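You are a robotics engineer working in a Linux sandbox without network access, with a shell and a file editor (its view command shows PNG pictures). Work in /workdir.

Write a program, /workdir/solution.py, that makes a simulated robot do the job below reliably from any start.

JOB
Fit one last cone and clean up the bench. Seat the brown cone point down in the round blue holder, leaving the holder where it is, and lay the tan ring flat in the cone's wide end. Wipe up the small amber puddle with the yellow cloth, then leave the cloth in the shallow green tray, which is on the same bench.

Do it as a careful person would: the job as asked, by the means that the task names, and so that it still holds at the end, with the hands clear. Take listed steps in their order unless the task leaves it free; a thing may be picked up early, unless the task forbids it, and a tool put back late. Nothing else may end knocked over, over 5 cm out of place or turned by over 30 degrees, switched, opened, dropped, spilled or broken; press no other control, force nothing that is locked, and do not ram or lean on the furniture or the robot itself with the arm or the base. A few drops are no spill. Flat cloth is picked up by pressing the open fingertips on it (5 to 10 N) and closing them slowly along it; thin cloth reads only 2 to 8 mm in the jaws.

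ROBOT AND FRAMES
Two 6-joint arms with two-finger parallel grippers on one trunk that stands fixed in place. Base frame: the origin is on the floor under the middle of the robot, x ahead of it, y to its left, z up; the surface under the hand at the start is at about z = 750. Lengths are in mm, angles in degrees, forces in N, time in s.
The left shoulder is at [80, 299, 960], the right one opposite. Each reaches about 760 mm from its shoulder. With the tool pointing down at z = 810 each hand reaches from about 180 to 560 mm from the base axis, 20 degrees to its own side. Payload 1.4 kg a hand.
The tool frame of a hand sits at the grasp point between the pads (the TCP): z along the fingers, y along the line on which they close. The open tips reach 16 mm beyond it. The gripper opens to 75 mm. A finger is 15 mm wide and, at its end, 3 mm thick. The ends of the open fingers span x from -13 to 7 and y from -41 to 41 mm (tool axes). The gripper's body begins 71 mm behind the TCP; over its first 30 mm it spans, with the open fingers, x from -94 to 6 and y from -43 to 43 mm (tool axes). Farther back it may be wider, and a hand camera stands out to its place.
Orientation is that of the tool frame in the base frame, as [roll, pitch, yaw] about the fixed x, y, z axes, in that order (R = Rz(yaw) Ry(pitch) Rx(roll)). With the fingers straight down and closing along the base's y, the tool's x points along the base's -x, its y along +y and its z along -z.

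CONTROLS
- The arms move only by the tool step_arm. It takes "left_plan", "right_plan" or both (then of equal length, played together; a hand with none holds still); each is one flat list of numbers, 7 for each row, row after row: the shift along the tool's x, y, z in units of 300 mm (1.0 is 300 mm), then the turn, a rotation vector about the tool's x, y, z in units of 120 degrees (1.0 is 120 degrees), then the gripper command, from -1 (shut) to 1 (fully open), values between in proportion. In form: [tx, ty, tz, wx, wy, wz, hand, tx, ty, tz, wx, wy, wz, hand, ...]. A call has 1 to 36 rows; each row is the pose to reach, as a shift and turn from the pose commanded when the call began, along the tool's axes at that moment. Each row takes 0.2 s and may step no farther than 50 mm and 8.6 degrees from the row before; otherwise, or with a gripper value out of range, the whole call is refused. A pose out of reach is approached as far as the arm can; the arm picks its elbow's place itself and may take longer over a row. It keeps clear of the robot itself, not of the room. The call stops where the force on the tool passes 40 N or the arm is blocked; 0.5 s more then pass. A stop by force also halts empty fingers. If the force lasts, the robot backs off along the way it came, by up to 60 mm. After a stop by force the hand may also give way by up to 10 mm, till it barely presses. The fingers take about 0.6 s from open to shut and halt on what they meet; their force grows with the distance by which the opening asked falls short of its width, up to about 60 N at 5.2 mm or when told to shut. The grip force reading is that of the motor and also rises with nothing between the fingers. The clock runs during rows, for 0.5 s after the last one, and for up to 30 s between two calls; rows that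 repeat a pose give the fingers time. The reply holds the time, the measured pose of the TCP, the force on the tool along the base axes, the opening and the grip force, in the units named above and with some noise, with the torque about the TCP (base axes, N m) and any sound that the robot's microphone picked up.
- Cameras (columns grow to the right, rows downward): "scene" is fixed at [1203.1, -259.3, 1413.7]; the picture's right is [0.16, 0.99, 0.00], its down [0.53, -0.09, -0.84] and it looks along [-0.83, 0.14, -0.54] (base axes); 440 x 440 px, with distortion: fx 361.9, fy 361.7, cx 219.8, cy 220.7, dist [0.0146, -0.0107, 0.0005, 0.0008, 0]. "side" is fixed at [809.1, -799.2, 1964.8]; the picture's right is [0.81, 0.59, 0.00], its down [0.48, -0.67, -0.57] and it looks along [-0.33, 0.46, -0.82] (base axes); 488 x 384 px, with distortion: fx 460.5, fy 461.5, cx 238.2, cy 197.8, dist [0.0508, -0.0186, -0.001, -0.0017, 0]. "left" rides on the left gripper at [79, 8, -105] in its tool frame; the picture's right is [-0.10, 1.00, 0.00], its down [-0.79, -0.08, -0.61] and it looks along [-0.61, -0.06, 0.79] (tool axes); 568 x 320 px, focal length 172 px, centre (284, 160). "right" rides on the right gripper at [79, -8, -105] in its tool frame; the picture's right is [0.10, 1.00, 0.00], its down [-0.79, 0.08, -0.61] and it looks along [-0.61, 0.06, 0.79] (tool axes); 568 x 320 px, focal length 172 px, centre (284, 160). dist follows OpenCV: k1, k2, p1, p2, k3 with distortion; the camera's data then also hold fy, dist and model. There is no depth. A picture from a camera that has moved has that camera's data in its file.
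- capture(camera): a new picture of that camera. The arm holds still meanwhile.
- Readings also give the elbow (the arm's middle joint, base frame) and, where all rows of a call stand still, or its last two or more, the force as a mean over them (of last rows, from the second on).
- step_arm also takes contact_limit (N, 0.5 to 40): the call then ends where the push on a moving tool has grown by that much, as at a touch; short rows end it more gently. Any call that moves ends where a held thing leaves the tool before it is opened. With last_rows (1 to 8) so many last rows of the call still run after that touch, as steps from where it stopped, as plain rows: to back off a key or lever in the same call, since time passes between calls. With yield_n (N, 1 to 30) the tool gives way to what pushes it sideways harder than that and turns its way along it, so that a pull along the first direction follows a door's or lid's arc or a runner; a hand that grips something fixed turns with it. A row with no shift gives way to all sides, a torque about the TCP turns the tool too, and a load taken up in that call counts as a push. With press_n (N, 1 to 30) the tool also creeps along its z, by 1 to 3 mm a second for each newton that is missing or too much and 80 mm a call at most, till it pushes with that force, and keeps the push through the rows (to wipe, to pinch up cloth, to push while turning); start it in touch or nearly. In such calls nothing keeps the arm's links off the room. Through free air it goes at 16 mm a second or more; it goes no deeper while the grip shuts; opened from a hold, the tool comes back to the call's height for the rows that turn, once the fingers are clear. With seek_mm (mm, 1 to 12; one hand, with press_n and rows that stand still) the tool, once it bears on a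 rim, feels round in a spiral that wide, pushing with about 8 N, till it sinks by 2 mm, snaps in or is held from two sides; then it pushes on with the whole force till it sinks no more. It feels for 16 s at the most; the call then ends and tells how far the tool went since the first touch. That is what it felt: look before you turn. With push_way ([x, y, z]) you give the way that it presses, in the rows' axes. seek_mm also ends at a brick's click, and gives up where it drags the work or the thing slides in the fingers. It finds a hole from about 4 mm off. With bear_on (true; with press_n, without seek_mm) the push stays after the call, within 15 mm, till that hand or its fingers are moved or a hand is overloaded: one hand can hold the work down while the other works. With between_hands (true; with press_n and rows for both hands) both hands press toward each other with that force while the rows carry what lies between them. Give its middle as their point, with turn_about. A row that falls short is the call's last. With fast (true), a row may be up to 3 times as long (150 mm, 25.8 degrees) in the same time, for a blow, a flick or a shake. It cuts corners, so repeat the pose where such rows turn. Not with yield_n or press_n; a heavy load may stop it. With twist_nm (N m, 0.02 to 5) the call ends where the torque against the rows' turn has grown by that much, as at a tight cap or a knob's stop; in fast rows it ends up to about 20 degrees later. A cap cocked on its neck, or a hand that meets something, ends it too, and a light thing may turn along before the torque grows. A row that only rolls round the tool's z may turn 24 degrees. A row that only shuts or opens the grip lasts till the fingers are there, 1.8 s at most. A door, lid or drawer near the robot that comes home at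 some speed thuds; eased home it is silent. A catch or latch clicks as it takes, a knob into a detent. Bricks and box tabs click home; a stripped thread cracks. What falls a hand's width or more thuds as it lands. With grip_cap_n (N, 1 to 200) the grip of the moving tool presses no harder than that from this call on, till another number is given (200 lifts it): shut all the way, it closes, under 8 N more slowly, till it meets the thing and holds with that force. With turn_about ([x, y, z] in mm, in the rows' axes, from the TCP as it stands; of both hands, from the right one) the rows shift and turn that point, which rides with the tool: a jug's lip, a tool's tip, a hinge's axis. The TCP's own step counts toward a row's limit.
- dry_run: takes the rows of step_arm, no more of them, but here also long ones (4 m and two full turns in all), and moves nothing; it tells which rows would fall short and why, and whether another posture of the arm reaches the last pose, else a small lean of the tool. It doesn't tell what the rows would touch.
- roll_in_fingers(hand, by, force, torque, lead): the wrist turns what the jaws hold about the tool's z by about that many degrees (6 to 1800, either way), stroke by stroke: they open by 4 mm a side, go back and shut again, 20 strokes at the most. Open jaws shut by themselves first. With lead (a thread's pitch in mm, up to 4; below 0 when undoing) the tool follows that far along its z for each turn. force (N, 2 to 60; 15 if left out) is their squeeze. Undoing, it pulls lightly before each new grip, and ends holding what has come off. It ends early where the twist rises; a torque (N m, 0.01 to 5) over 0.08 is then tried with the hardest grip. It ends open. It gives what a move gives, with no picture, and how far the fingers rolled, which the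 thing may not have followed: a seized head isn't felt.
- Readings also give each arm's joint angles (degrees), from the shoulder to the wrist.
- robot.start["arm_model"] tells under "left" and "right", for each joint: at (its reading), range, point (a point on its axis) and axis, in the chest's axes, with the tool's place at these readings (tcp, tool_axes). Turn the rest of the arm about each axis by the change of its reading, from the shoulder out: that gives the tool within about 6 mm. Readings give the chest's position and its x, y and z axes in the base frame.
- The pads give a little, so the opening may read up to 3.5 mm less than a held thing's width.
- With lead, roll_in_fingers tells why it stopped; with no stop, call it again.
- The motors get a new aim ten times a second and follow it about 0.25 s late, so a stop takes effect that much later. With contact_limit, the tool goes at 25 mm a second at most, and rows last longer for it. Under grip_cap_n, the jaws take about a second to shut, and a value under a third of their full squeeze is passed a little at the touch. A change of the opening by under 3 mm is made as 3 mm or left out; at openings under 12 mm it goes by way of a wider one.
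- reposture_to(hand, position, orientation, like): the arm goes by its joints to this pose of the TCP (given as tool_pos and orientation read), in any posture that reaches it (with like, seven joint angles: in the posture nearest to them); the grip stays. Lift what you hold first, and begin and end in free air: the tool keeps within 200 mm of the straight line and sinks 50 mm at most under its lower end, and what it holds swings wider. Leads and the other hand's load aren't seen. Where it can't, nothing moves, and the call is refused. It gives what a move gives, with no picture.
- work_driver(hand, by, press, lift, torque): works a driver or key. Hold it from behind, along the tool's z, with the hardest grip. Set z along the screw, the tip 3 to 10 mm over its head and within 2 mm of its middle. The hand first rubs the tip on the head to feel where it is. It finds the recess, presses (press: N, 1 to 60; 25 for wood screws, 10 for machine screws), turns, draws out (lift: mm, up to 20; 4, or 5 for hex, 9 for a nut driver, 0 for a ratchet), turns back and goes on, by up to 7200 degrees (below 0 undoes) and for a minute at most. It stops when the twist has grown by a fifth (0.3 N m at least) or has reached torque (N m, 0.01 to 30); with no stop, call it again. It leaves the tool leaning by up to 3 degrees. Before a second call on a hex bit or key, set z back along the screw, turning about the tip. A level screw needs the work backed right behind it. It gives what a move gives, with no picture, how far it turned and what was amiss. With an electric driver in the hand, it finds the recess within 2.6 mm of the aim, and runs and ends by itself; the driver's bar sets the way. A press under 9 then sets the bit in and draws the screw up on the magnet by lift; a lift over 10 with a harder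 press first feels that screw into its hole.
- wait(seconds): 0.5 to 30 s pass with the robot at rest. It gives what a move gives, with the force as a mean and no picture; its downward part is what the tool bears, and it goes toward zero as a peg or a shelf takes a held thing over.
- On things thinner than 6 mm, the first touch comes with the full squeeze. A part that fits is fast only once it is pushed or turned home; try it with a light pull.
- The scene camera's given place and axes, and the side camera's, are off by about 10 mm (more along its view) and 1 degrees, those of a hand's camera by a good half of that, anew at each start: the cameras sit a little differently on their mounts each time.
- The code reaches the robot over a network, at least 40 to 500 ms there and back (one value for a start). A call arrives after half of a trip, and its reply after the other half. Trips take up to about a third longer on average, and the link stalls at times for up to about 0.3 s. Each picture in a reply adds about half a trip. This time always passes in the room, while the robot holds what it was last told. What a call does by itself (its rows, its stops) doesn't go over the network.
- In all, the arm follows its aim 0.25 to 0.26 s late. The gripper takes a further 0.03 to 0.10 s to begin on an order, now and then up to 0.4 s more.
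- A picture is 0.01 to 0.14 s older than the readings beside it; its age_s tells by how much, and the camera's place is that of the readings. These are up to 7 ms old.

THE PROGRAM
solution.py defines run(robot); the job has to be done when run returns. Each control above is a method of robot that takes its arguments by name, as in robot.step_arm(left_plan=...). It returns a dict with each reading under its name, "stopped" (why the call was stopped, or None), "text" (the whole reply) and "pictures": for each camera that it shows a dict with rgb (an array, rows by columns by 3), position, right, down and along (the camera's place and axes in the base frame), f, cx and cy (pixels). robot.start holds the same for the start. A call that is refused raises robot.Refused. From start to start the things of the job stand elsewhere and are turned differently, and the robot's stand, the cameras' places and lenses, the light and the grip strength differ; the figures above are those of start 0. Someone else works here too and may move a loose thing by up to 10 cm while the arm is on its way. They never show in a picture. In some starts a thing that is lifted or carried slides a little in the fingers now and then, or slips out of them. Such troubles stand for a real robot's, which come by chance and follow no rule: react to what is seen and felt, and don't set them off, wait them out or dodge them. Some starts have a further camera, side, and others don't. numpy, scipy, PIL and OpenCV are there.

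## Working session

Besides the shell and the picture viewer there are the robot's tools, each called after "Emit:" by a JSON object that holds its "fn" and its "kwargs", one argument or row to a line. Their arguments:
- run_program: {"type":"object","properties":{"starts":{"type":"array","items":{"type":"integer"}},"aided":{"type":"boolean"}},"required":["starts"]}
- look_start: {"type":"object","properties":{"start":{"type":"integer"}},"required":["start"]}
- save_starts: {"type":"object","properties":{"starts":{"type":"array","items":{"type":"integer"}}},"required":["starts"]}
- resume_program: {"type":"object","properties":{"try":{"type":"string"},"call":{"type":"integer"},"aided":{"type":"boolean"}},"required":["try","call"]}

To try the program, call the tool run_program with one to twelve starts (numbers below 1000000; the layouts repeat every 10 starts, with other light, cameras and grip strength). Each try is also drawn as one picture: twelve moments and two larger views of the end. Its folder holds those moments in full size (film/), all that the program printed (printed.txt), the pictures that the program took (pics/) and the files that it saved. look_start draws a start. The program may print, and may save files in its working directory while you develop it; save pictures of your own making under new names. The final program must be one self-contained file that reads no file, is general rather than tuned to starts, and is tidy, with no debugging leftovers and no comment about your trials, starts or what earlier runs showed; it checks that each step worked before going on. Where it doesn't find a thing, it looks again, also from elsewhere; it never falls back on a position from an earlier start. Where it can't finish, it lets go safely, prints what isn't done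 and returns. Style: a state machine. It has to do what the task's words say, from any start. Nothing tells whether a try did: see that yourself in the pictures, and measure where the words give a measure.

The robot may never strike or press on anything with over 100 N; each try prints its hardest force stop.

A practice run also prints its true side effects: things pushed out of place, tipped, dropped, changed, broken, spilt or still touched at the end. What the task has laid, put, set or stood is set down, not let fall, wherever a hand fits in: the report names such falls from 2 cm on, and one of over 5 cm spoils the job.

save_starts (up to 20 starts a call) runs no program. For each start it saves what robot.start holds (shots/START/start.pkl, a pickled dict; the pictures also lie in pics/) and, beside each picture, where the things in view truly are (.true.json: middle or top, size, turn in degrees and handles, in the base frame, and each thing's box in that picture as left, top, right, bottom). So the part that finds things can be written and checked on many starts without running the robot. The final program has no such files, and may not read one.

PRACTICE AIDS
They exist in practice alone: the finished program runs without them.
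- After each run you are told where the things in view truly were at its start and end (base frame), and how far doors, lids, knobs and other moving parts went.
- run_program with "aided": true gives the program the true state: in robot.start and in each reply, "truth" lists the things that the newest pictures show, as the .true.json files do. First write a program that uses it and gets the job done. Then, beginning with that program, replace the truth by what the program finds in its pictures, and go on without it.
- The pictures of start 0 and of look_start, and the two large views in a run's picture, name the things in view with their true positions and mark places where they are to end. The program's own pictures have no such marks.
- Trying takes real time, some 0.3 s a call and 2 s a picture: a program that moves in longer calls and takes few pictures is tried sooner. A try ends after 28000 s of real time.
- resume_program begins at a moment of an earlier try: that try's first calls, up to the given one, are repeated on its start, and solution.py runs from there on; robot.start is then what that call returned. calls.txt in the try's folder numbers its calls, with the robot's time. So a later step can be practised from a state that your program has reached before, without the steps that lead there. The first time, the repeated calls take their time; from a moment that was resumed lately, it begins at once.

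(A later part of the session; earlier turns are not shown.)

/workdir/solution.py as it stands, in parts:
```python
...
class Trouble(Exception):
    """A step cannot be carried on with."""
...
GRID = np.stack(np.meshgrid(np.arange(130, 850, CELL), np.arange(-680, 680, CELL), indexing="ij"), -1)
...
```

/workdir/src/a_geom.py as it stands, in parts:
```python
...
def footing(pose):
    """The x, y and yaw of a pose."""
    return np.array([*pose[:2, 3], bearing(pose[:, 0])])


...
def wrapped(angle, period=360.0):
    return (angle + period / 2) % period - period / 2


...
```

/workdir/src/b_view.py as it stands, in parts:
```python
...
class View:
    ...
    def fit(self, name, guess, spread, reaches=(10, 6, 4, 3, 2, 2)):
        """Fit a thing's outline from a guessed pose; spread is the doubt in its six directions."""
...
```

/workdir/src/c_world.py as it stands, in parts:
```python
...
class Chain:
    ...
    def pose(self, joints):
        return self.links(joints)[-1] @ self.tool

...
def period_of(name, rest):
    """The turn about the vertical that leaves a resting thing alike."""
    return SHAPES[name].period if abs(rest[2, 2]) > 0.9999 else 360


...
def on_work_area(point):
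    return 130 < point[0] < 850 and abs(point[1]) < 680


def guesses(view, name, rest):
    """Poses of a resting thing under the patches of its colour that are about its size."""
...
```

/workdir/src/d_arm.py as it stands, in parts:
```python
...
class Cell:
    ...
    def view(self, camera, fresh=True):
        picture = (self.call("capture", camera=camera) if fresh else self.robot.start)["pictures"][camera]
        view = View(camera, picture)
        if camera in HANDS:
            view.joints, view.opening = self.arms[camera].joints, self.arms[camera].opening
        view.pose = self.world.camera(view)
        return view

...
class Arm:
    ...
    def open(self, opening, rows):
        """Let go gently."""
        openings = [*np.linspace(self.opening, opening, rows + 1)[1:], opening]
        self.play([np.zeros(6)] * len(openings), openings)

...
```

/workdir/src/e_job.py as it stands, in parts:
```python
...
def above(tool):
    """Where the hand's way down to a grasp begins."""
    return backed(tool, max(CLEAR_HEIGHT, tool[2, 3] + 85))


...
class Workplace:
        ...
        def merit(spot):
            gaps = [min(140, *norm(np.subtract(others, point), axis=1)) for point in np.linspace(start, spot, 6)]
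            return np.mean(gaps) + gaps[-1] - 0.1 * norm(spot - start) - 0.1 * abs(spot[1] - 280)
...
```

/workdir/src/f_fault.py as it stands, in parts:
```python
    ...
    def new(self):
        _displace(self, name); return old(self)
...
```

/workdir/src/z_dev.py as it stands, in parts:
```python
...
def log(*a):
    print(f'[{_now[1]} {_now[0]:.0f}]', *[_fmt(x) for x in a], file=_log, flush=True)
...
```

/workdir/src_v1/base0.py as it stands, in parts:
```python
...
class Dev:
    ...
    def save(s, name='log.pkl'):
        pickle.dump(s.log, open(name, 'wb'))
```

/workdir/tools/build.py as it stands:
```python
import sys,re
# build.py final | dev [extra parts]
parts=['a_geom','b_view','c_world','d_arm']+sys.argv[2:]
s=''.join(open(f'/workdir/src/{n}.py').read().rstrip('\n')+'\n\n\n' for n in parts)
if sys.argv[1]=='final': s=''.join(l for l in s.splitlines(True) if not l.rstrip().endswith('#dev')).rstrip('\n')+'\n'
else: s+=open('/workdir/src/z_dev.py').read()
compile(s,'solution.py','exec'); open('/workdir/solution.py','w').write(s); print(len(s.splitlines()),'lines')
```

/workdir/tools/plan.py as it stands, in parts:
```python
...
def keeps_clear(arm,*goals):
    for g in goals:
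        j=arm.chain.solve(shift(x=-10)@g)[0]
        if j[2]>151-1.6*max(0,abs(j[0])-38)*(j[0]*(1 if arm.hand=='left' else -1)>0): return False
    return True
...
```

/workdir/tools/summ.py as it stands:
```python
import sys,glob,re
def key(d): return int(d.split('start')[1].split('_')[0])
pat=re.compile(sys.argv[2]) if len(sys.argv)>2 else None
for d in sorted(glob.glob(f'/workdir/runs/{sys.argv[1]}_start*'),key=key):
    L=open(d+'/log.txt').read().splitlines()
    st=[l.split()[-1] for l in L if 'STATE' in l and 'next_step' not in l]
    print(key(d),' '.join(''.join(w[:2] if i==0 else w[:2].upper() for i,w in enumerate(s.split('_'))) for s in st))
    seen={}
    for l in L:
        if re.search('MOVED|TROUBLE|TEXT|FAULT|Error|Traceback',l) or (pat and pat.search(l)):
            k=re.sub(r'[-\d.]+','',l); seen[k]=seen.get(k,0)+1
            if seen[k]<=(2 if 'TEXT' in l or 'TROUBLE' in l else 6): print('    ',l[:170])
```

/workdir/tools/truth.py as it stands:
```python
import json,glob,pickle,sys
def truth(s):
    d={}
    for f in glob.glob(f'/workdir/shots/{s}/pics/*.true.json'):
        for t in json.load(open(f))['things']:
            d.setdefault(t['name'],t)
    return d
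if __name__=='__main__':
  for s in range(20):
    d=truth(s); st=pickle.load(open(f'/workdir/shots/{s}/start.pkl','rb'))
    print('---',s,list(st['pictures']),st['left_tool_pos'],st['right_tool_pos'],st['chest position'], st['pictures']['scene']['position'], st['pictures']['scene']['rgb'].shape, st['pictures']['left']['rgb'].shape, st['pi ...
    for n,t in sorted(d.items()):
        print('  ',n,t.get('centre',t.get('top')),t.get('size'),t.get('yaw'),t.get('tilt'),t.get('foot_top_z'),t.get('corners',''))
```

Emit:
{"fn": "run_program", "kwargs": {
  "starts": [8004,8016,8021,8035,18001,18008,1000,2001,2006,3002],
  "aided": true
}}

```text
start 8004: the program ran to its end; ended at 210 s after 109 calls; force stops 0; side effects: none; picture: runs/024_start8004/film.png
truly, at the start (base frame, mm): brown cone middle [329.0, 122.0, 799.0], turned 6.0 degrees; blue cone holder top [450.0, 190.0, 755.0], turned -90.0 degrees; tan ring middle [335.0, 227.0, 758.0], turned -113.0 degrees; yellow wiping cloth middle [608.0, -50.0, 751.0], its own corners [[503.0, 48.0, 751.0], [507.0, -149.0, 751.0], [706.0, -145.0, 751.0], [701.0, 52.0, 752.0]], 100% lying open; green packing tray middle [385.0, -405.0, 775.0], turned 84.0 degrees; cone holder middle [450.0, 190.0, 776.0], turned -90.0 degrees; glue bottle middle [570.0, 350.0, 804.0], turned -80.0 degrees
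truly, at the end (base frame, mm): brown cone middle [450.0, 190.0, 804.0], turned 30.0 degrees; blue cone holder top [450.0, 190.0, 755.0], turned -90.0 degrees; tan ring middle [335.0, 227.0, 758.0], turned -113.0 degrees; yellow wiping cloth middle [301.0, -379.0, 770.0], its own corners [[345.0, -412.0, 765.0], [361.0, -369.0, 788.0], [246.0, -398.0, 755.0], [291.0, -443.0, 755.0]], 24% lying open; green packing tray middle [385.0, -405.0, 775.0], turned 84.0 degrees; cone holder middle [450.0, 190.0, 776.0], turned -90.0 degrees; glue bottle middle [570.0, 350.0, 804.0], turned -80.0 degrees
truly, parts that move: bench scale tare button slides from 0 (shut) to 2 (open) mm: -0 at the start, -0 to -0 on the way, -0 at the end
stow_cloth: the cloth slipped out
take_cloth: the right arm was stopped: stopped in row 5 (right hand): the held thing left the tool; the commanded pose is now the measured one
Not done: the ring is not lying in the cone

start 8016: the program ran to its end; ended at 196 s after 96 calls; force stops 0; side effects: none; picture: runs/024_start8016/film.png
truly, at the start (base frame, mm): brown cone middle [334.0, 109.0, 799.0], turned -73.0 degrees; blue cone holder top [450.0, 190.0, 755.0], turned -90.0 degrees; tan ring middle [392.0, 303.0, 758.0], turned 39.0 degrees; yellow wiping cloth middle [608.0, -50.0, 751.0], its own corners [[503.0, 48.0, 751.0], [507.0, -149.0, 751.0], [706.0, -145.0, 751.0], [701.0, 52.0, 752.0]], 100% lying open; green packing tray middle [383.0, -397.0, 775.0], turned 6.0 degrees; cone holder middle [450.0, 190.0, 776.0], turned -90.0 degrees; glue bottle middle [570.0, 350.0, 804.0], turned -80.0 degrees
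truly, at the end (base frame, mm): brown cone middle [450.0, 190.0, 804.0], turned -90.0 degrees; blue cone holder top [450.0, 190.0, 755.0], turned -90.0 degrees; tan ring middle [392.0, 303.0, 758.0], turned 39.0 degrees; yellow wiping cloth middle [382.0, -354.0, 767.0], its own corners [[446.0, -339.0, 758.0], [384.0, -310.0, 756.0], [313.0, -372.0, 755.0], [465.0, -335.0, 755.0]], 23% lying open; green packing tray middle [383.0, -397.0, 775.0], turned 6.0 degrees; cone holder middle [450.0, 190.0, 776.0], turned -90.0 degrees; glue bottle middle [570.0, 350.0, 804.0], turned -80.0 degrees
truly, parts that move: bench scale tare button slides from 0 (shut) to 2 (open) mm: -0 at the start, -0 to -0 on the way, -0 at the end
stow_cloth: the cloth slipped out
Not done: the ring is not lying in the cone

start 8021: the program ran to its end; ended at 199 s after 108 calls; force stops 0; side effects: none; picture: runs/024_start8021/film.png
truly, at the start (base frame, mm): brown cone middle [351.0, 191.0, 799.0], turned 154.0 degrees; blue cone holder top [500.0, 240.0, 755.0], turned -90.0 degrees; tan ring middle [448.0, 342.0, 758.0], turned -174.0 degrees; yellow wiping cloth middle [658.0, 0.0, 751.0], its own corners [[553.0, 98.0, 751.0], [557.0, -99.0, 751.0], [756.0, -95.0, 751.0], [751.0, 102.0, 752.0]], 100% lying open; green packing tray middle [413.0, -237.0, 775.0], turned 0.0 degrees; cone holder middle [500.0, 240.0, 776.0], turned -90.0 degrees; glue bottle middle [620.0, 400.0, 804.0], turned -80.0 degrees
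truly, at the end (base frame, mm): brown cone middle [500.0, 240.0, 804.0], turned 150.0 degrees; blue cone holder top [500.0, 240.0, 755.0], turned -90.0 degrees; tan ring middle [448.0, 342.0, 758.0], turned -174.0 degrees; yellow wiping cloth middle [451.0, -243.0, 770.0], its own corners [[397.0, -220.0, 755.0], [419.0, -324.0, 755.0], [452.0, -292.0, 759.0], [474.0, -159.0, 765.0]], 38% lying open; green packing tray middle [413.0, -234.0, 775.0], turned 0.0 degrees; cone holder middle [500.0, 240.0, 776.0], turned -90.0 degrees; glue bottle middle [620.0, 400.0, 804.0], turned -80.0 degrees
truly, parts that move: bench scale tare button slides from 0 (shut) to 2 (open) mm: -0 at the start, -0 to -0 on the way, -0 at the end
stow_cloth: the cloth slipped out
Not done: the ring is not lying in the cone

start 8035: the program ran to its end; ended at 187 s after 107 calls; force stops 0; side effects: none; picture: runs/024_start8035/film.png
truly, at the start (base frame, mm): brown cone middle [379.0, 177.0, 799.0], turned -106.0 degrees; blue cone holder top [500.0, 190.0, 755.0], turned -90.0 degrees; tan ring middle [430.0, 336.0, 758.0], turned -58.0 degrees; yellow wiping cloth middle [658.0, -50.0, 751.0], its own corners [[553.0, 48.0, 751.0], [557.0, -149.0, 751.0], [756.0, -145.0, 751.0], [751.0, 52.0, 752.0]], 100% lying open; green packing tray middle [468.0, -343.0, 775.0], turned 11.0 degrees; cone holder middle [500.0, 190.0, 776.0], turned -90.0 degrees
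truly, at the end (base frame, mm): brown cone middle [500.0, 190.0, 804.0], turned -90.0 degrees; blue cone holder top [500.0, 190.0, 755.0], turned -90.0 degrees; tan ring middle [430.0, 336.0, 758.0], turned -58.0 degrees; yellow wiping cloth middle [467.0, -291.0, 768.0], its own corners [[542.0, -287.0, 755.0], [392.0, -235.0, 763.0], [504.0, -341.0, 768.0], [547.0, -304.0, 755.0]], 25% lying open; green packing tray middle [468.0, -343.0, 775.0], turned 11.0 degrees; cone holder middle [500.0, 190.0, 776.0], turned -90.0 degrees; glue bottle middle [620.0, 350.0, 804.0], turned -80.0 degrees
truly, parts that move: bench scale tare button slides from 0 (shut) to 2 (open) mm: -0 at the start, -0 to -0 on the way, -0 at the end
stow_cloth: the cloth slipped out
Not done: the ring is not lying in the cone

start 18001: the program ran to its end; ended at 231 s after 113 calls; force stops 0; side effects: none; picture: runs/024_start18001/film.png
truly, at the start (base frame, mm): brown cone middle [351.0, 191.0, 799.0], turned 154.0 degrees; blue cone holder top [500.0, 240.0, 755.0], turned -90.0 degrees; tan ring middle [448.0, 342.0, 758.0], turned -174.0 degrees; yellow wiping cloth middle [658.0, 0.0, 751.0], its own corners [[553.0, 98.0, 751.0], [557.0, -99.0, 751.0], [756.0, -95.0, 751.0], [751.0, 102.0, 752.0]], 100% lying open; green packing tray middle [413.0, -237.0, 775.0], turned 0.0 degrees; cone holder middle [500.0, 240.0, 776.0], turned -90.0 degrees; glue bottle middle [620.0, 400.0, 804.0], turned -80.0 degrees
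truly, at the end (base frame, mm): brown cone middle [500.0, 240.0, 804.0], turned 150.0 degrees; blue cone holder top [500.0, 240.0, 755.0], turned -90.0 degrees; tan ring middle [448.0, 342.0, 758.0], turned -174.0 degrees; yellow wiping cloth middle [444.0, -220.0, 763.0], its own corners [[348.0, -198.0, 761.0], [410.0, -327.0, 755.0], [434.0, -186.0, 755.0], [465.0, -176.0, 755.0]], 43% lying open; green packing tray middle [413.0, -237.0, 775.0], turned 0.0 degrees; cone holder middle [500.0, 240.0, 776.0], turned -90.0 degrees; glue bottle middle [620.0, 400.0, 804.0], turned -80.0 degrees
truly, parts that move: bench scale tare button slides from 0 (shut) to 2 (open) mm: -0 at the start, -0 to -0 on the way, -0 at the end
check_wipe: the cloth slipped out
take_cloth: the cloth has moved
Not done: the ring is not lying in the cone

start 18008: the program ran to its end; ended at 273 s after 165 calls; force stops 0; side effects: none; picture: runs/024_start18008/film.png
truly, at the start (base frame, mm): brown cone middle [360.0, 190.0, 799.0], turned -90.0 degrees; blue cone holder top [500.0, 290.0, 755.0], turned -90.0 degrees; tan ring middle [413.0, 417.0, 758.0], turned 49.0 degrees; yellow wiping cloth middle [658.0, 50.0, 751.0], its own corners [[553.0, 148.0, 751.0], [557.0, -49.0, 751.0], [756.0, -45.0, 751.0], [751.0, 152.0, 752.0]], 100% lying open; green packing tray middle [433.0, -268.0, 775.0], turned 120.0 degrees; cone holder middle [500.0, 290.0, 776.0], turned -90.0 degrees; glue bottle middle [620.0, 450.0, 804.0], turned -80.0 degrees
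truly, at the end (base frame, mm): brown cone middle [500.0, 290.0, 804.0], turned -90.0 degrees; blue cone holder top [500.0, 290.0, 755.0], turned -90.0 degrees; tan ring middle [413.0, 417.0, 758.0], turned 49.0 degrees; yellow wiping cloth middle [389.0, -283.0, 765.0], its own corners [[310.0, -241.0, 755.0], [339.0, -240.0, 763.0], [425.0, -340.0, 755.0], [487.0, -250.0, 759.0]], 36% lying open; green packing tray middle [433.0, -268.0, 775.0], turned 120.0 degrees; cone holder middle [500.0, 290.0, 776.0], turned -90.0 degrees; glue bottle middle [620.0, 450.0, 804.0], turned -80.0 degrees
truly, parts that move: bench scale tare button slides from 0 (shut) to 2 (open) mm: -0 at the start, -0 to -0 on the way, -0 at the end
check_wipe: the cloth slipped out
take_cloth: the cloth has moved
Not done: the ring is not lying in the cone

start 1000: the program ran to its end; ended at 101 s after 54 calls; force stops 0; side effects: none; picture: runs/024_start1000/film.png
truly, at the start (base frame, mm): brown cone middle [334.0, 251.0, 799.0], turned -32.0 degrees; blue cone holder top [450.0, 290.0, 755.0], turned -90.0 degrees; tan ring middle [324.0, 383.0, 758.0], turned 141.0 degrees; yellow wiping cloth middle [608.0, 50.0, 751.0], its own corners [[503.0, 148.0, 751.0], [507.0, -49.0, 751.0], [706.0, -45.0, 751.0], [701.0, 152.0, 752.0]], 100% lying open; green packing tray middle [404.0, -357.0, 775.0], turned 60.0 degrees; cone holder middle [450.0, 290.0, 776.0], turned -90.0 degrees; glue bottle middle [570.0, 450.0, 804.0], turned -80.0 degrees
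truly, at the end (base frame, mm): brown cone middle [451.0, 290.0, 804.0], turned -29.0 degrees; blue cone holder top [451.0, 290.0, 755.0], turned -89.0 degrees; tan ring middle [324.0, 383.0, 758.0], turned 141.0 degrees; yellow wiping cloth middle [608.0, 50.0, 751.0], its own corners [[503.0, 148.0, 751.0], [507.0, -49.0, 751.0], [706.0, -45.0, 751.0], [701.0, 152.0, 752.0]], 100% lying open; green packing tray middle [404.0, -357.0, 775.0], turned 60.0 degrees; cone holder middle [451.0, 290.0, 776.0], turned -89.0 degrees; glue bottle middle [570.0, 450.0, 804.0], turned -80.0 degrees
take_cone: the cone slipped out
Not done: the ring is not lying in the cone

start 2001: the program ran to its end; ended at 57 s after 28 calls; force stops 0; side effects: none; picture: runs/024_start2001/film.png
truly, at the start (base frame, mm): brown cone middle [351.0, 191.0, 799.0], turned 154.0 degrees; blue cone holder top [500.0, 240.0, 755.0], turned -90.0 degrees; tan ring middle [448.0, 342.0, 758.0], turned -174.0 degrees; yellow wiping cloth middle [658.0, 0.0, 751.0], its own corners [[553.0, 98.0, 751.0], [557.0, -99.0, 751.0], [756.0, -95.0, 751.0], [751.0, 102.0, 752.0]], 100% lying open; green packing tray middle [413.0, -237.0, 775.0], turned 0.0 degrees; cone holder middle [500.0, 240.0, 776.0], turned -90.0 degrees; glue bottle middle [620.0, 400.0, 804.0], turned -80.0 degrees
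truly, at the end (base frame, mm): brown cone middle [473.0, 188.0, 770.0], turned 85.0 degrees; blue cone holder top [500.0, 240.0, 755.0], turned -90.0 degrees; tan ring middle [489.0, 397.0, 758.0], turned -128.0 degrees; yellow wiping cloth middle [658.0, 0.0, 751.0], its own corners [[553.0, 98.0, 751.0], [557.0, -99.0, 751.0], [756.0, -95.0, 751.0], [751.0, 102.0, 752.0]], 100% lying open; green packing tray middle [413.0, -237.0, 775.0], turned 0.0 degrees; cone holder middle [500.0, 240.0, 776.0], turned -90.0 degrees; glue bottle middle [620.0, 400.0, 804.0], turned -80.0 degrees
seat_cone: the cone slipped out
turn_cone: there is no room to move the cone
turn_cone: there is no room to move the cone
turn_cone: there is no room to move the cone
turn_cone: there is no room to move the cone
turn_cone: there is no room to move the cone
turn_cone: there is no room to move the cone
turn_cone: there is no room to move the cone
turn_cone: there is no room to move the cone
turn_cone: there is no room to move the cone
Not done: the cone is not seated in the holder; the ring is not lying in the cone

start 2006: the program ran to its end; ended at 72 s after 41 calls; force stops 0; side effects: none; picture: runs/024_start2006/film.png
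truly, at the start (base frame, mm): brown cone middle [334.0, 109.0, 799.0], turned -73.0 degrees; blue cone holder top [450.0, 190.0, 755.0], turned -90.0 degrees; tan ring middle [392.0, 303.0, 758.0], turned 39.0 degrees; yellow wiping cloth middle [608.0, -50.0, 751.0], its own corners [[503.0, 48.0, 751.0], [507.0, -149.0, 751.0], [706.0, -145.0, 751.0], [701.0, 52.0, 752.0]], 100% lying open; green packing tray middle [383.0, -397.0, 775.0], turned 6.0 degrees; cone holder middle [450.0, 190.0, 776.0], turned -90.0 degrees; glue bottle middle [570.0, 350.0, 804.0], turned -80.0 degrees
truly, at the end (base frame, mm): brown cone middle [450.0, 190.0, 804.0], turned -90.0 degrees; blue cone holder top [450.0, 190.0, 755.0], turned -90.0 degrees; tan ring middle [392.0, 303.0, 758.0], turned 39.0 degrees; yellow wiping cloth middle [608.0, -50.0, 751.0], its own corners [[503.0, 48.0, 751.0], [507.0, -149.0, 751.0], [706.0, -145.0, 751.0], [701.0, 52.0, 752.0]], 100% lying open; green packing tray middle [383.0, -397.0, 775.0], turned 6.0 degrees; cone holder middle [450.0, 190.0, 776.0], turned -90.0 degrees; glue bottle middle [570.0, 350.0, 804.0], turned -80.0 degrees
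seat_cone: the cone slipped out
Not done: the ring is not lying in the cone

start 3002: the program ran to its end; ended at 34 s after 20 calls; force stops 0; side effects: none; picture: runs/024_start3002/film.png
truly, at the start (base frame, mm): brown cone middle [354.0, 215.0, 799.0], turned 0.0 degrees; blue cone holder top [450.0, 290.0, 755.0], turned -90.0 degrees; tan ring middle [354.0, 403.0, 758.0], turned 1.0 degrees; yellow wiping cloth middle [608.0, 50.0, 751.0], its own corners [[503.0, 148.0, 751.0], [507.0, -49.0, 751.0], [706.0, -45.0, 751.0], [701.0, 152.0, 752.0]], 100% lying open; green packing tray middle [406.0, -289.0, 775.0], turned 99.0 degrees; cone holder middle [450.0, 290.0, 776.0], turned -90.0 degrees; glue bottle middle [570.0, 450.0, 804.0], turned -80.0 degrees
truly, at the end (base frame, mm): brown cone middle [450.0, 290.0, 804.0], turned 30.0 degrees; blue cone holder top [450.0, 290.0, 755.0], turned -90.0 degrees; tan ring middle [354.0, 403.0, 758.0], turned 1.0 degrees; yellow wiping cloth middle [608.0, 50.0, 751.0], its own corners [[503.0, 148.0, 751.0], [507.0, -49.0, 751.0], [706.0, -45.0, 751.0], [701.0, 152.0, 752.0]], 100% lying open; green packing tray middle [406.0, -289.0, 775.0], turned 99.0 degrees; cone holder middle [450.0, 290.0, 776.0], turned -90.0 degrees; glue bottle middle [570.0, 450.0, 804.0], turned -80.0 degrees
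seat_cone: the cone slipped out
Not done: the ring is not lying in the cone
```

View /workdir/runs/024_start2001/film.png

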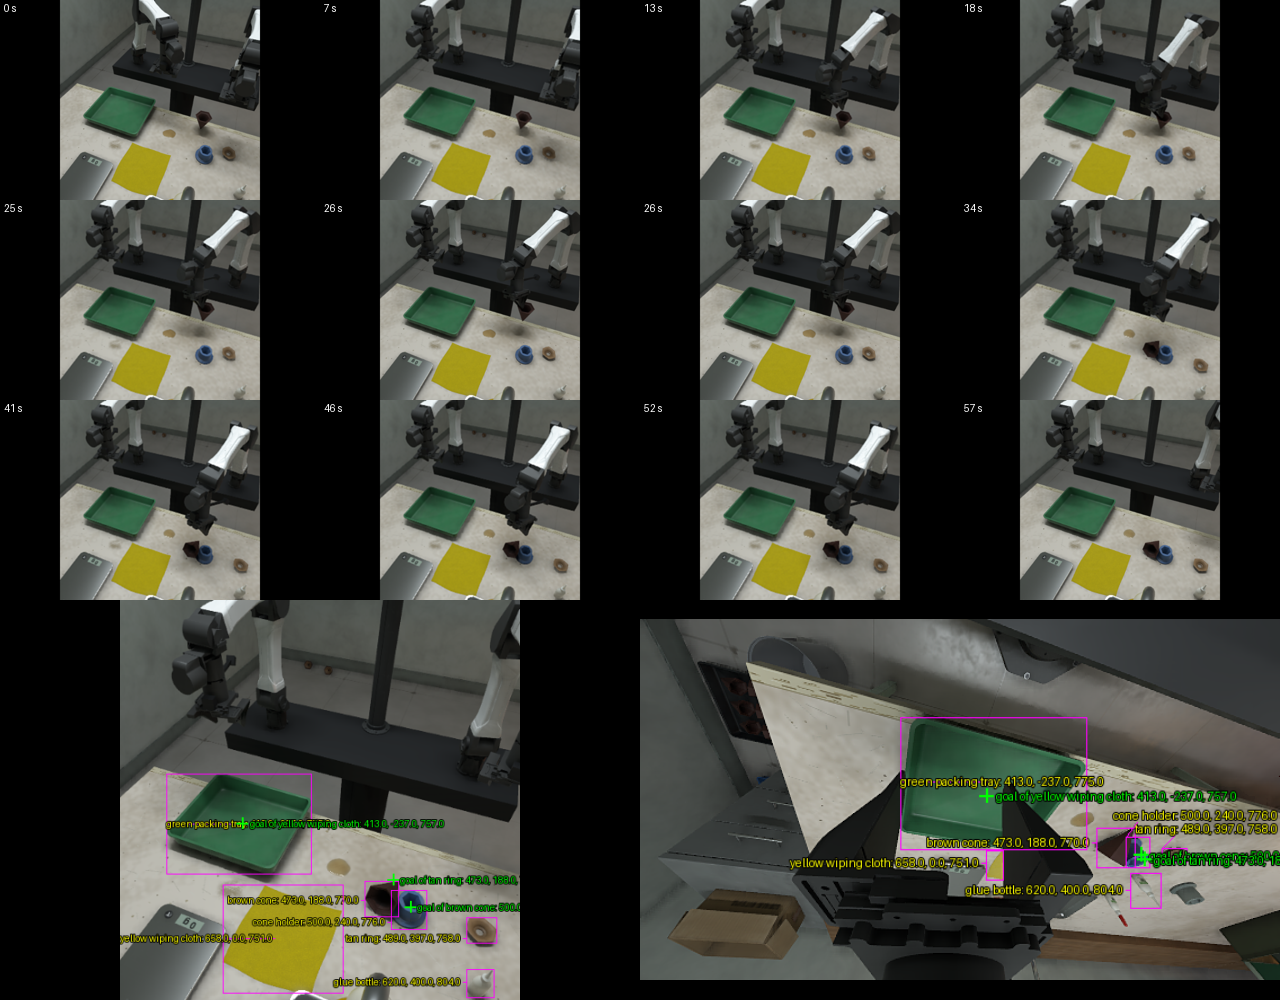

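```bash
cd /workdir; python3 tools/summ.py 024 | cut -c1-200 | grep -v "TEXT heard\|FAULT\|slipped"; sed -n '/FAULT/,$p' runs/024_start2001/log.txt | head -24 | cut -c1-200; for s in 1 2; do python3 /tmp/t4.py cone $s & done; wait
```

```text
1000 be taCO re fiCO taCO tuCO fiCO taCO seCO chCO wi
2001 be taCO seCO re fiCO taCO tuCO re fiCO taCO tuCO re fiCO taCO tuCO re fiCO taCO tuCO re fiCO taCO tuCO re fiCO taCO tuCO re fiCO taCO tuCO re fiCO taCO tuCO re fiCO taCO tuCO re wi
     [19 37] TROUBLE there is no room to move the cone
     [20 37] TROUBLE there is no room to move the cone
2006 be taCO seCO re fiCO taCO seCO chCO wi
3002 be taCO seCO re fiCO chCO wi
8004 be taCO seCO chCO taCL drCL taCL wi chWI stCL re taCL re taCL stCL chCL wi
     [82 155]    TEXT stopped in row 5 (right hand): the held thing left the tool; the commanded pose is now the measured one
     [82 155] TROUBLE the right arm was stopped: stopped in row 5 (right hand): the held thing left the tool; the commanded pose is now the measured one
8016 be taCO seCO chCO taCL drCL taCL wi chWI stCL re taCL stCL chCL wi
     [0 0] MOVED? ring [14.3 3.1 -10.5] 0.74 0.78
     [0 0] MOVED? ring [12.6 -5.4 1.4] 0.86 0.8
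     [0 0] MOVED? tray [34.0 -12.5 -89.4] 0.87 0.98
     [0 0] MOVED? ring [-15.7 -10.6 -5.1] 0.82 0.83
     [46 85] MOVED? tray [-27.0 21.7 89.6] 0.84 0.97
8021 be taCO seCO seSO seCO chCO taCL drCL taCL wi chWI stCL re taCL stCL chCL wi
8035 be taCO seCO seSO seCO chCO taCL drCL taCL wi chWI stCL re taCL stCL chCL wi
     [0 0] MOVED? ring [18.0 3.2 -1.4] 0.87 0.75
     [0 0] MOVED? ring [-11.9 -13.8 0.1] 0.85 0.81
18001 be taCO seCO chCO taCL drCL taCL wi chWI re taCL re taCL wi chWI stCL chCL wi
     [80 153] TROUBLE the cloth has moved
18008 be taCO seCO chCO taCL drCL taCL wi chWI re taCL re taCL drCL taCL wi chWI stCL chCL wi
     [0 0] MOVED? ring [12.9 0.7 9.4] 0.83 0.84
     [0 0] MOVED? ring [-15.5 -8.7 -3.6] 0.83 0.85
     [70 133]    TEXT left hand would fall short: row 1, 2 (row 1: the arm would meet the other arm; short by 88.0 mm and 8.0 degrees; no clear posture reaches the last pose f
     [71 133]    TEXT left hand would fall short: row 1, 2 (row 1: the arm would meet the other arm; short by 91.0 mm and 12.0 degrees; no clear posture reaches the last pose 
     [77 133]    TEXT left hand would fall short: row 2 (row 2: the arm would meet the other arm; short by 125.0 mm and 0.0 degrees; no clear posture reaches the last pose fro
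     [78 133]    TEXT left hand would fall short: row 2 (row 2: the arm would meet the other arm; short by 131.0 mm and 0.0 degrees; no clear posture reaches the last pose fro
     [79 133]    TEXT left hand would fall short: row 2 (row 2: the arm would meet the other arm; short by 133.0 mm and 0.0 degrees; no clear posture reaches the last pose fro
     [81 133]    TEXT left hand would fall short: row 2 (row 2: the arm would meet the other arm; short by 140.0 mm and 0.0 degrees; another posture of the arm reaches the las
     [83 133]    TEXT left hand would fall short: row 2 (row 2: the arm would meet the other arm; short by 111.0 mm and 0.0 degrees; no clear posture reaches the last pose fro
     [89 146] TROUBLE the cloth has moved
     [107 155]    TEXT left hand would fall short: row 2 (row 2: the arm would meet the other arm; short by 137.0 mm and 0.0 degrees; another posture of the arm reaches the la
[14 25] FAULT 2 drop
[15 29] move left [412.7 194.7 905.3] off [-1.3 -2.3 0.5 0.1 -0.1 0.1] F [-3.8 2.6 -1.1] w 11.3 el 104.2
[18 37] move left [479.5 218.0 904.8] off [-0.4 1.9 2.0 0.1 -0.6 0.1] F [-4.4 0.7 -0.7] w 0.7 el 90.8
[18 37] TROUBLE the cone slipped out
[18 37]    TRUE (brown cone (473 188 770) 85 69 (705 835) ) (tan ring (489 397 758) -128 0 (750 766) ) (yellow wiping cloth (658 0 751) None None None 752) (cone holder (500 240 776) -90 0 (750 802) )
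[18 37] STATE recover
[18 37] STATE next_step
[18 37] STATE find_cone
[19 37] anew left cone 0.33 0.87 0.83
[19 37] survey left holder:0.98/0.91[495.0 238.8 29.6] cone*:0.87/0.82[482.2 182.3 -14.7]
[19 37] in holder 0 0 [0.0 -0.0 0.0 0.0 0.0 -0.0]
[19 37] STATE take_cone
[19 37] choose cone ()
[19 37] STATE turn_cone
[19 37] choose cone ()
[19 37] TROUBLE there is no room to move the cone
[19 37]    TRUE (brown cone (473 188 770) 85 69 (705 835) ) (tan ring (489 397 758) -128 0 (750 766) ) (yellow wiping cloth (658 0 751) None None None 752) (cone holder (500 240 776) -90 0 (750 802) )
[19 37] STATE recover
[19 37] STATE next_step
[19 37] STATE find_cone
[20 37] anew left cone 0.33 0.89 0.87
[20 37] survey left holder:0.98/0.91[495.0 238.8 29.8] cone*:0.89/0.82[482.2 182.3 -14.8]
[20 37] in holder 0 0 [0.0 -0.0 0.0 0.0 0.0 -0.0]
[20 37] STATE take_cone
cone {'turn_cone': 29, 'take_cone': 24, 'NO': 7} (325,312 y67 d78 b163) (453,221 y179 d70 b-88) (461,174 y312 d77 b-121) (437,135 y347 d57 b-103) (391,150 y157 d71 b-146) (330,197 y340 d120 b176) (324,159 y343 d130 b-166)
cone {'turn_cone': 34, 'take_cone': 20, 'NO': 6} (370,176 y152 d81 b-170) (473,232 y8 d63 b-68) (344,185 y35 d106 b-177) (349,210 y8 d103 b169) (369,214 y165 d82 b-112) (422,121 y299 d74 b-112)
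```

```bash
cd /workdir; grep -n "tray" runs/024_start8016/log.txt | sed -E 's/(holder|cone|ring)\*?:[0-9./]+(\[[^]]*\]|NO)//g' | cut -c1-170 | head -30; cp runs/024_start8016/pics/000_scene.png /tmp/s.png; python3 -c "
from PIL import Image
import glob
c=Image.new('RGB',(1500,460)); x=0
for f in sorted(glob.glob('runs/024_start8016/pics/000_*.png')):
    if 'left' in f: continue
    i=Image.open(f); c.paste(i,(x,0)); x+=i.size[0]
c.save('view/a.png')"
```

```text
3:[0 0] anew scene tray 1 0.98 0.89
7:[0 0] survey scene  tray:0.98/0.99[380.9 -406.3 -173.2]  
9:[0 0] survey right  tray:0.99/0.91[382.8 -400.1 -173.7]  
12:[0 0] MOVED? tray [34.0 -12.5 -89.4] 0.87 0.98
14:[0 0] survey side  tray:0.87/0.98[413.8 -414.5 96.5]  
16:[0 0]    TRUE (brown cone (334 109 799) -73 0 (750 849) ) (tan ring (392 303 758) 39 0 (750 766) ) (yellow wiping cloth (608 -50 751) None None None 752) (green packin
57:[25 42] survey scene  tray:0.78/0.82[410.5 -421.7 96.2]  
58:[26 42] survey side  tray:0.85/0.99[410.5 -421.3 96.2]  
84:[45 85] survey scene  tray:0.78/0.82[411.8 -422.2 96.3]  
85:[46 85] MOVED? tray [-27.0 21.7 89.6] 0.84 0.97
86:[46 85] survey side  tray:0.84/0.97[384.4 -401.6 -174.1]  
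111:[63 128] survey scene  tray:0.99/0.99[384.7 -401.4 -173.9]  
112:[64 128] moved? tray [28.5 -20.4 -89.8] 0.82 0.9
113:[64 128] survey side  tray:0.82/0.90NO  
131:[72 145] survey scene  tray:0.97/0.86[384.8 -401.3 -173.9]  
132:[73 145] survey side  tray:0.88/0.84[385.0 -401.3 -173.9]  
137:[76 150] survey right  tray:0.99/0.43[383.6 -400.6 -173.8]
152:[87 178] survey scene  tray:0.98/0.94[383.5 -400.6 -173.8]  
155:[89 181] survey scene  tray:0.97/0.88[383.4 -400.7 -173.8]  
161:[95 193] survey right tray:0.99/0.80[383.3 -400.9 -173.7]
162:[95 193] in tray 8260 -47.83
163:[95 193]    TRUE (yellow wiping cloth (382 -354 767) None None None 794) (green packing tray (383 -397 775) 6 0 (750 800) )
```

View /workdir/view/a.png

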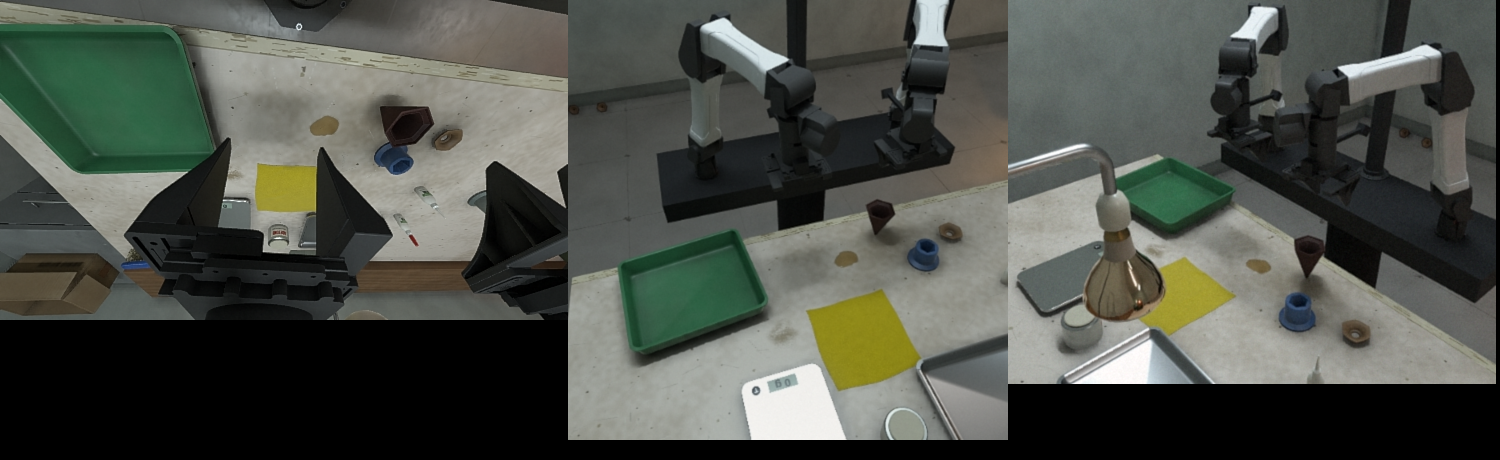

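```bash
cd /workdir; cat > /tmp/e4.py <<'E'
import sys; sys.path.insert(0,'/workdir/tools'); from ed import sub
sub('e_job','''                    and arm.keeps_clear(above(tool), tool)):
                log("pinch"''','''                    and (arm is self.left or arm.keeps_clear(above(tool), tool))):
                log("pinch"''')
sub('c_world','''    best = None if hint is None else view.fit(name, hint, AT_REST, (5, 3, 2, 2))
    if best is None or best.match < (0.6 if name == "ring" else 0.75) or best.seen < 0.3:
        reaches = (20, 14, 10, 6, 4, 3, 2, 2)[0 if name == "tray" else 2:]
        fits = [view.fit(name, guess, AT_REST, reaches) for guess in guesses(view, name, rest)]
        fits = [fit for fit in fits if fit.match > 0.6 and fit.seen > 0.4 and on_work_area(fit.pose[:, 3])]
        if not fits:
            return None
        best = max(fits, key=lambda fit: fit.match)
''','''    def merit(fit):
        if hint is None:
            return fit.match
        change = footing(fit.pose @ inv(rest)) - footing(hint @ inv(rest))
        return fit.match + 0.1 * (norm(change[:2]) < 40 and abs(wrapped(change[2], period_of(name, rest))) < 20)
    best = None if hint is None else view.fit(name, hint, AT_REST, (5, 3, 2, 2))
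    if best is None or best.match < GOOD_MATCH[name] or best.seen < 0.3:
        reaches = (20, 14, 10, 6, 4, 3, 2, 2)[0 if name == "tray" else 2:]
        fits = [view.fit(name, guess, AT_REST, reaches) for guess in guesses(view, name, rest)]
        fits = [fit for fit in fits + [best] * bool(best)
                if fit.match > 0.6 and fit.seen > 0.4 and on_work_area(fit.pose[:, 3])]
        if not fits:
            return None
        best = max(fits, key=merit)
''')
sub('c_world','''AT_REST = (100, 100, 12, 3, 3, 30)
''','''GOOD_MATCH = {"cone": 0.75, "holder": 0.75, "ring": 0.6, "tray": 0.88}
AT_REST = (100, 100, 12, 3, 3, 30)
''')
E
python3 /tmp/e4.py; grep -n "def run" -A20 src/e_job.py; ls /tmp/r*.py; head -30 /tmp/r7.py; ls shots | wc -l
```

```text
681:def run(robot):
682-    job = Job(robot)
683-    state, troubles = job.begin, 0
684-    while state and troubles < MOST_TROUBLES:
685-        log("STATE", state.__name__)  #dev
686-        try:
687-            state = state()
688-        except Trouble as trouble:
689-            print(f"{state.__name__}: {trouble}")
690-            log("TROUBLE", trouble); true("cone", "ring", "cloth")  #dev
691-            state, troubles = job.recover, troubles + 1
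692-    undone = [text for step, text in STEPS.items() if step not in job.done]
693-    print("Not done: " + "; ".join(undone) if undone else "The job is done.")
/tmp/r1.py
/tmp/r2.py
/tmp/r3.py
/tmp/r4.py
/tmp/r5.py
/tmp/r6.py
/tmp/r7.py
exec(open('/workdir/tools/lib.py').read())
A=views('014_*'); out=[]
for d in A:
    if d['state']=='seat_cone':
        v=asview(d); f=find_standing(v,'holder')
        out.append((d['run'][9:],d['k'],None if f is None else bool(v.socket_edges(f.pose))))
print(out)
for d in [d for d in A if d['k']==0 and d['camera']=='left'][:6]:
    v=asview(d); h=d['truth']['cone holder']['centre']; L=v.overhead(v.light>-0.6); i=np.argmin(abs(GRID[0,:,1]-h[1]+150))
    print(h, GRID[:,0,0][np.nonzero(L[:,i])[0][:1]], GRID[:,0,0][np.nonzero(v.overhead(v.light>-99)[:,i])[0][:1]])
60
```

```bash
cd /workdir; cat > /tmp/e5.py <<'E'
import sys; sys.path.insert(0,'/workdir/tools'); from ed import sub
sub('e_job','''        except Trouble as trouble:
            print(f"{state.__name__}: {trouble}")
            log("TROUBLE", trouble); true''','''        except (Trouble, ValueError) as trouble:
            print(f"{state.__name__}: {trouble}")
            log("TROUBLE", trouble, "" if isinstance(trouble, Trouble) else traceback.format_exc()); true''')
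sub('e_job','''        middle = GRID[ring].mean(0)
''','''        if not ring.any():
            raise Trouble("the ring doesn't show on the cone")
        middle = GRID[ring].mean(0)
''')
E
python3 /tmp/e5.py; python3 tools/build.py final e_job; awk 'length>120{print FILENAME": "FNR": "length}' solution.py; python3 -m pyflakes solution.py 2>&1 | head; python3 - <<'E'
import re,ast
s=open('/workdir/solution.py').read(); t=ast.parse(s)
names=set()
for n in ast.walk(t):
    if isinstance(n,(ast.FunctionDef,ast.ClassDef)): names.add(n.name)
for n in t.body:
    if isinstance(n,ast.Assign):
        for x in ast.walk(n.targets[0]):
            if isinstance(x,ast.Name): names.add(x.id)
print([n for n in names if len(re.findall(r'\b'+n+r'\b',s))<2])
print(re.findall(r'.*\b(?:log|true|truth|_fmt)\(.*',s))
E
python3 tools/build.py dev e_job
```

```text
1691 lines
python3.13: No module named pyflakes
['run']
['# Hue range and least strength, in the plane of log(R/G) and log(G/B) measured from the bench.', '        logs = np.log(cv2.GaussianBlur(rgb, (0, 0), 1.0) + 6)']
1750 lines
```

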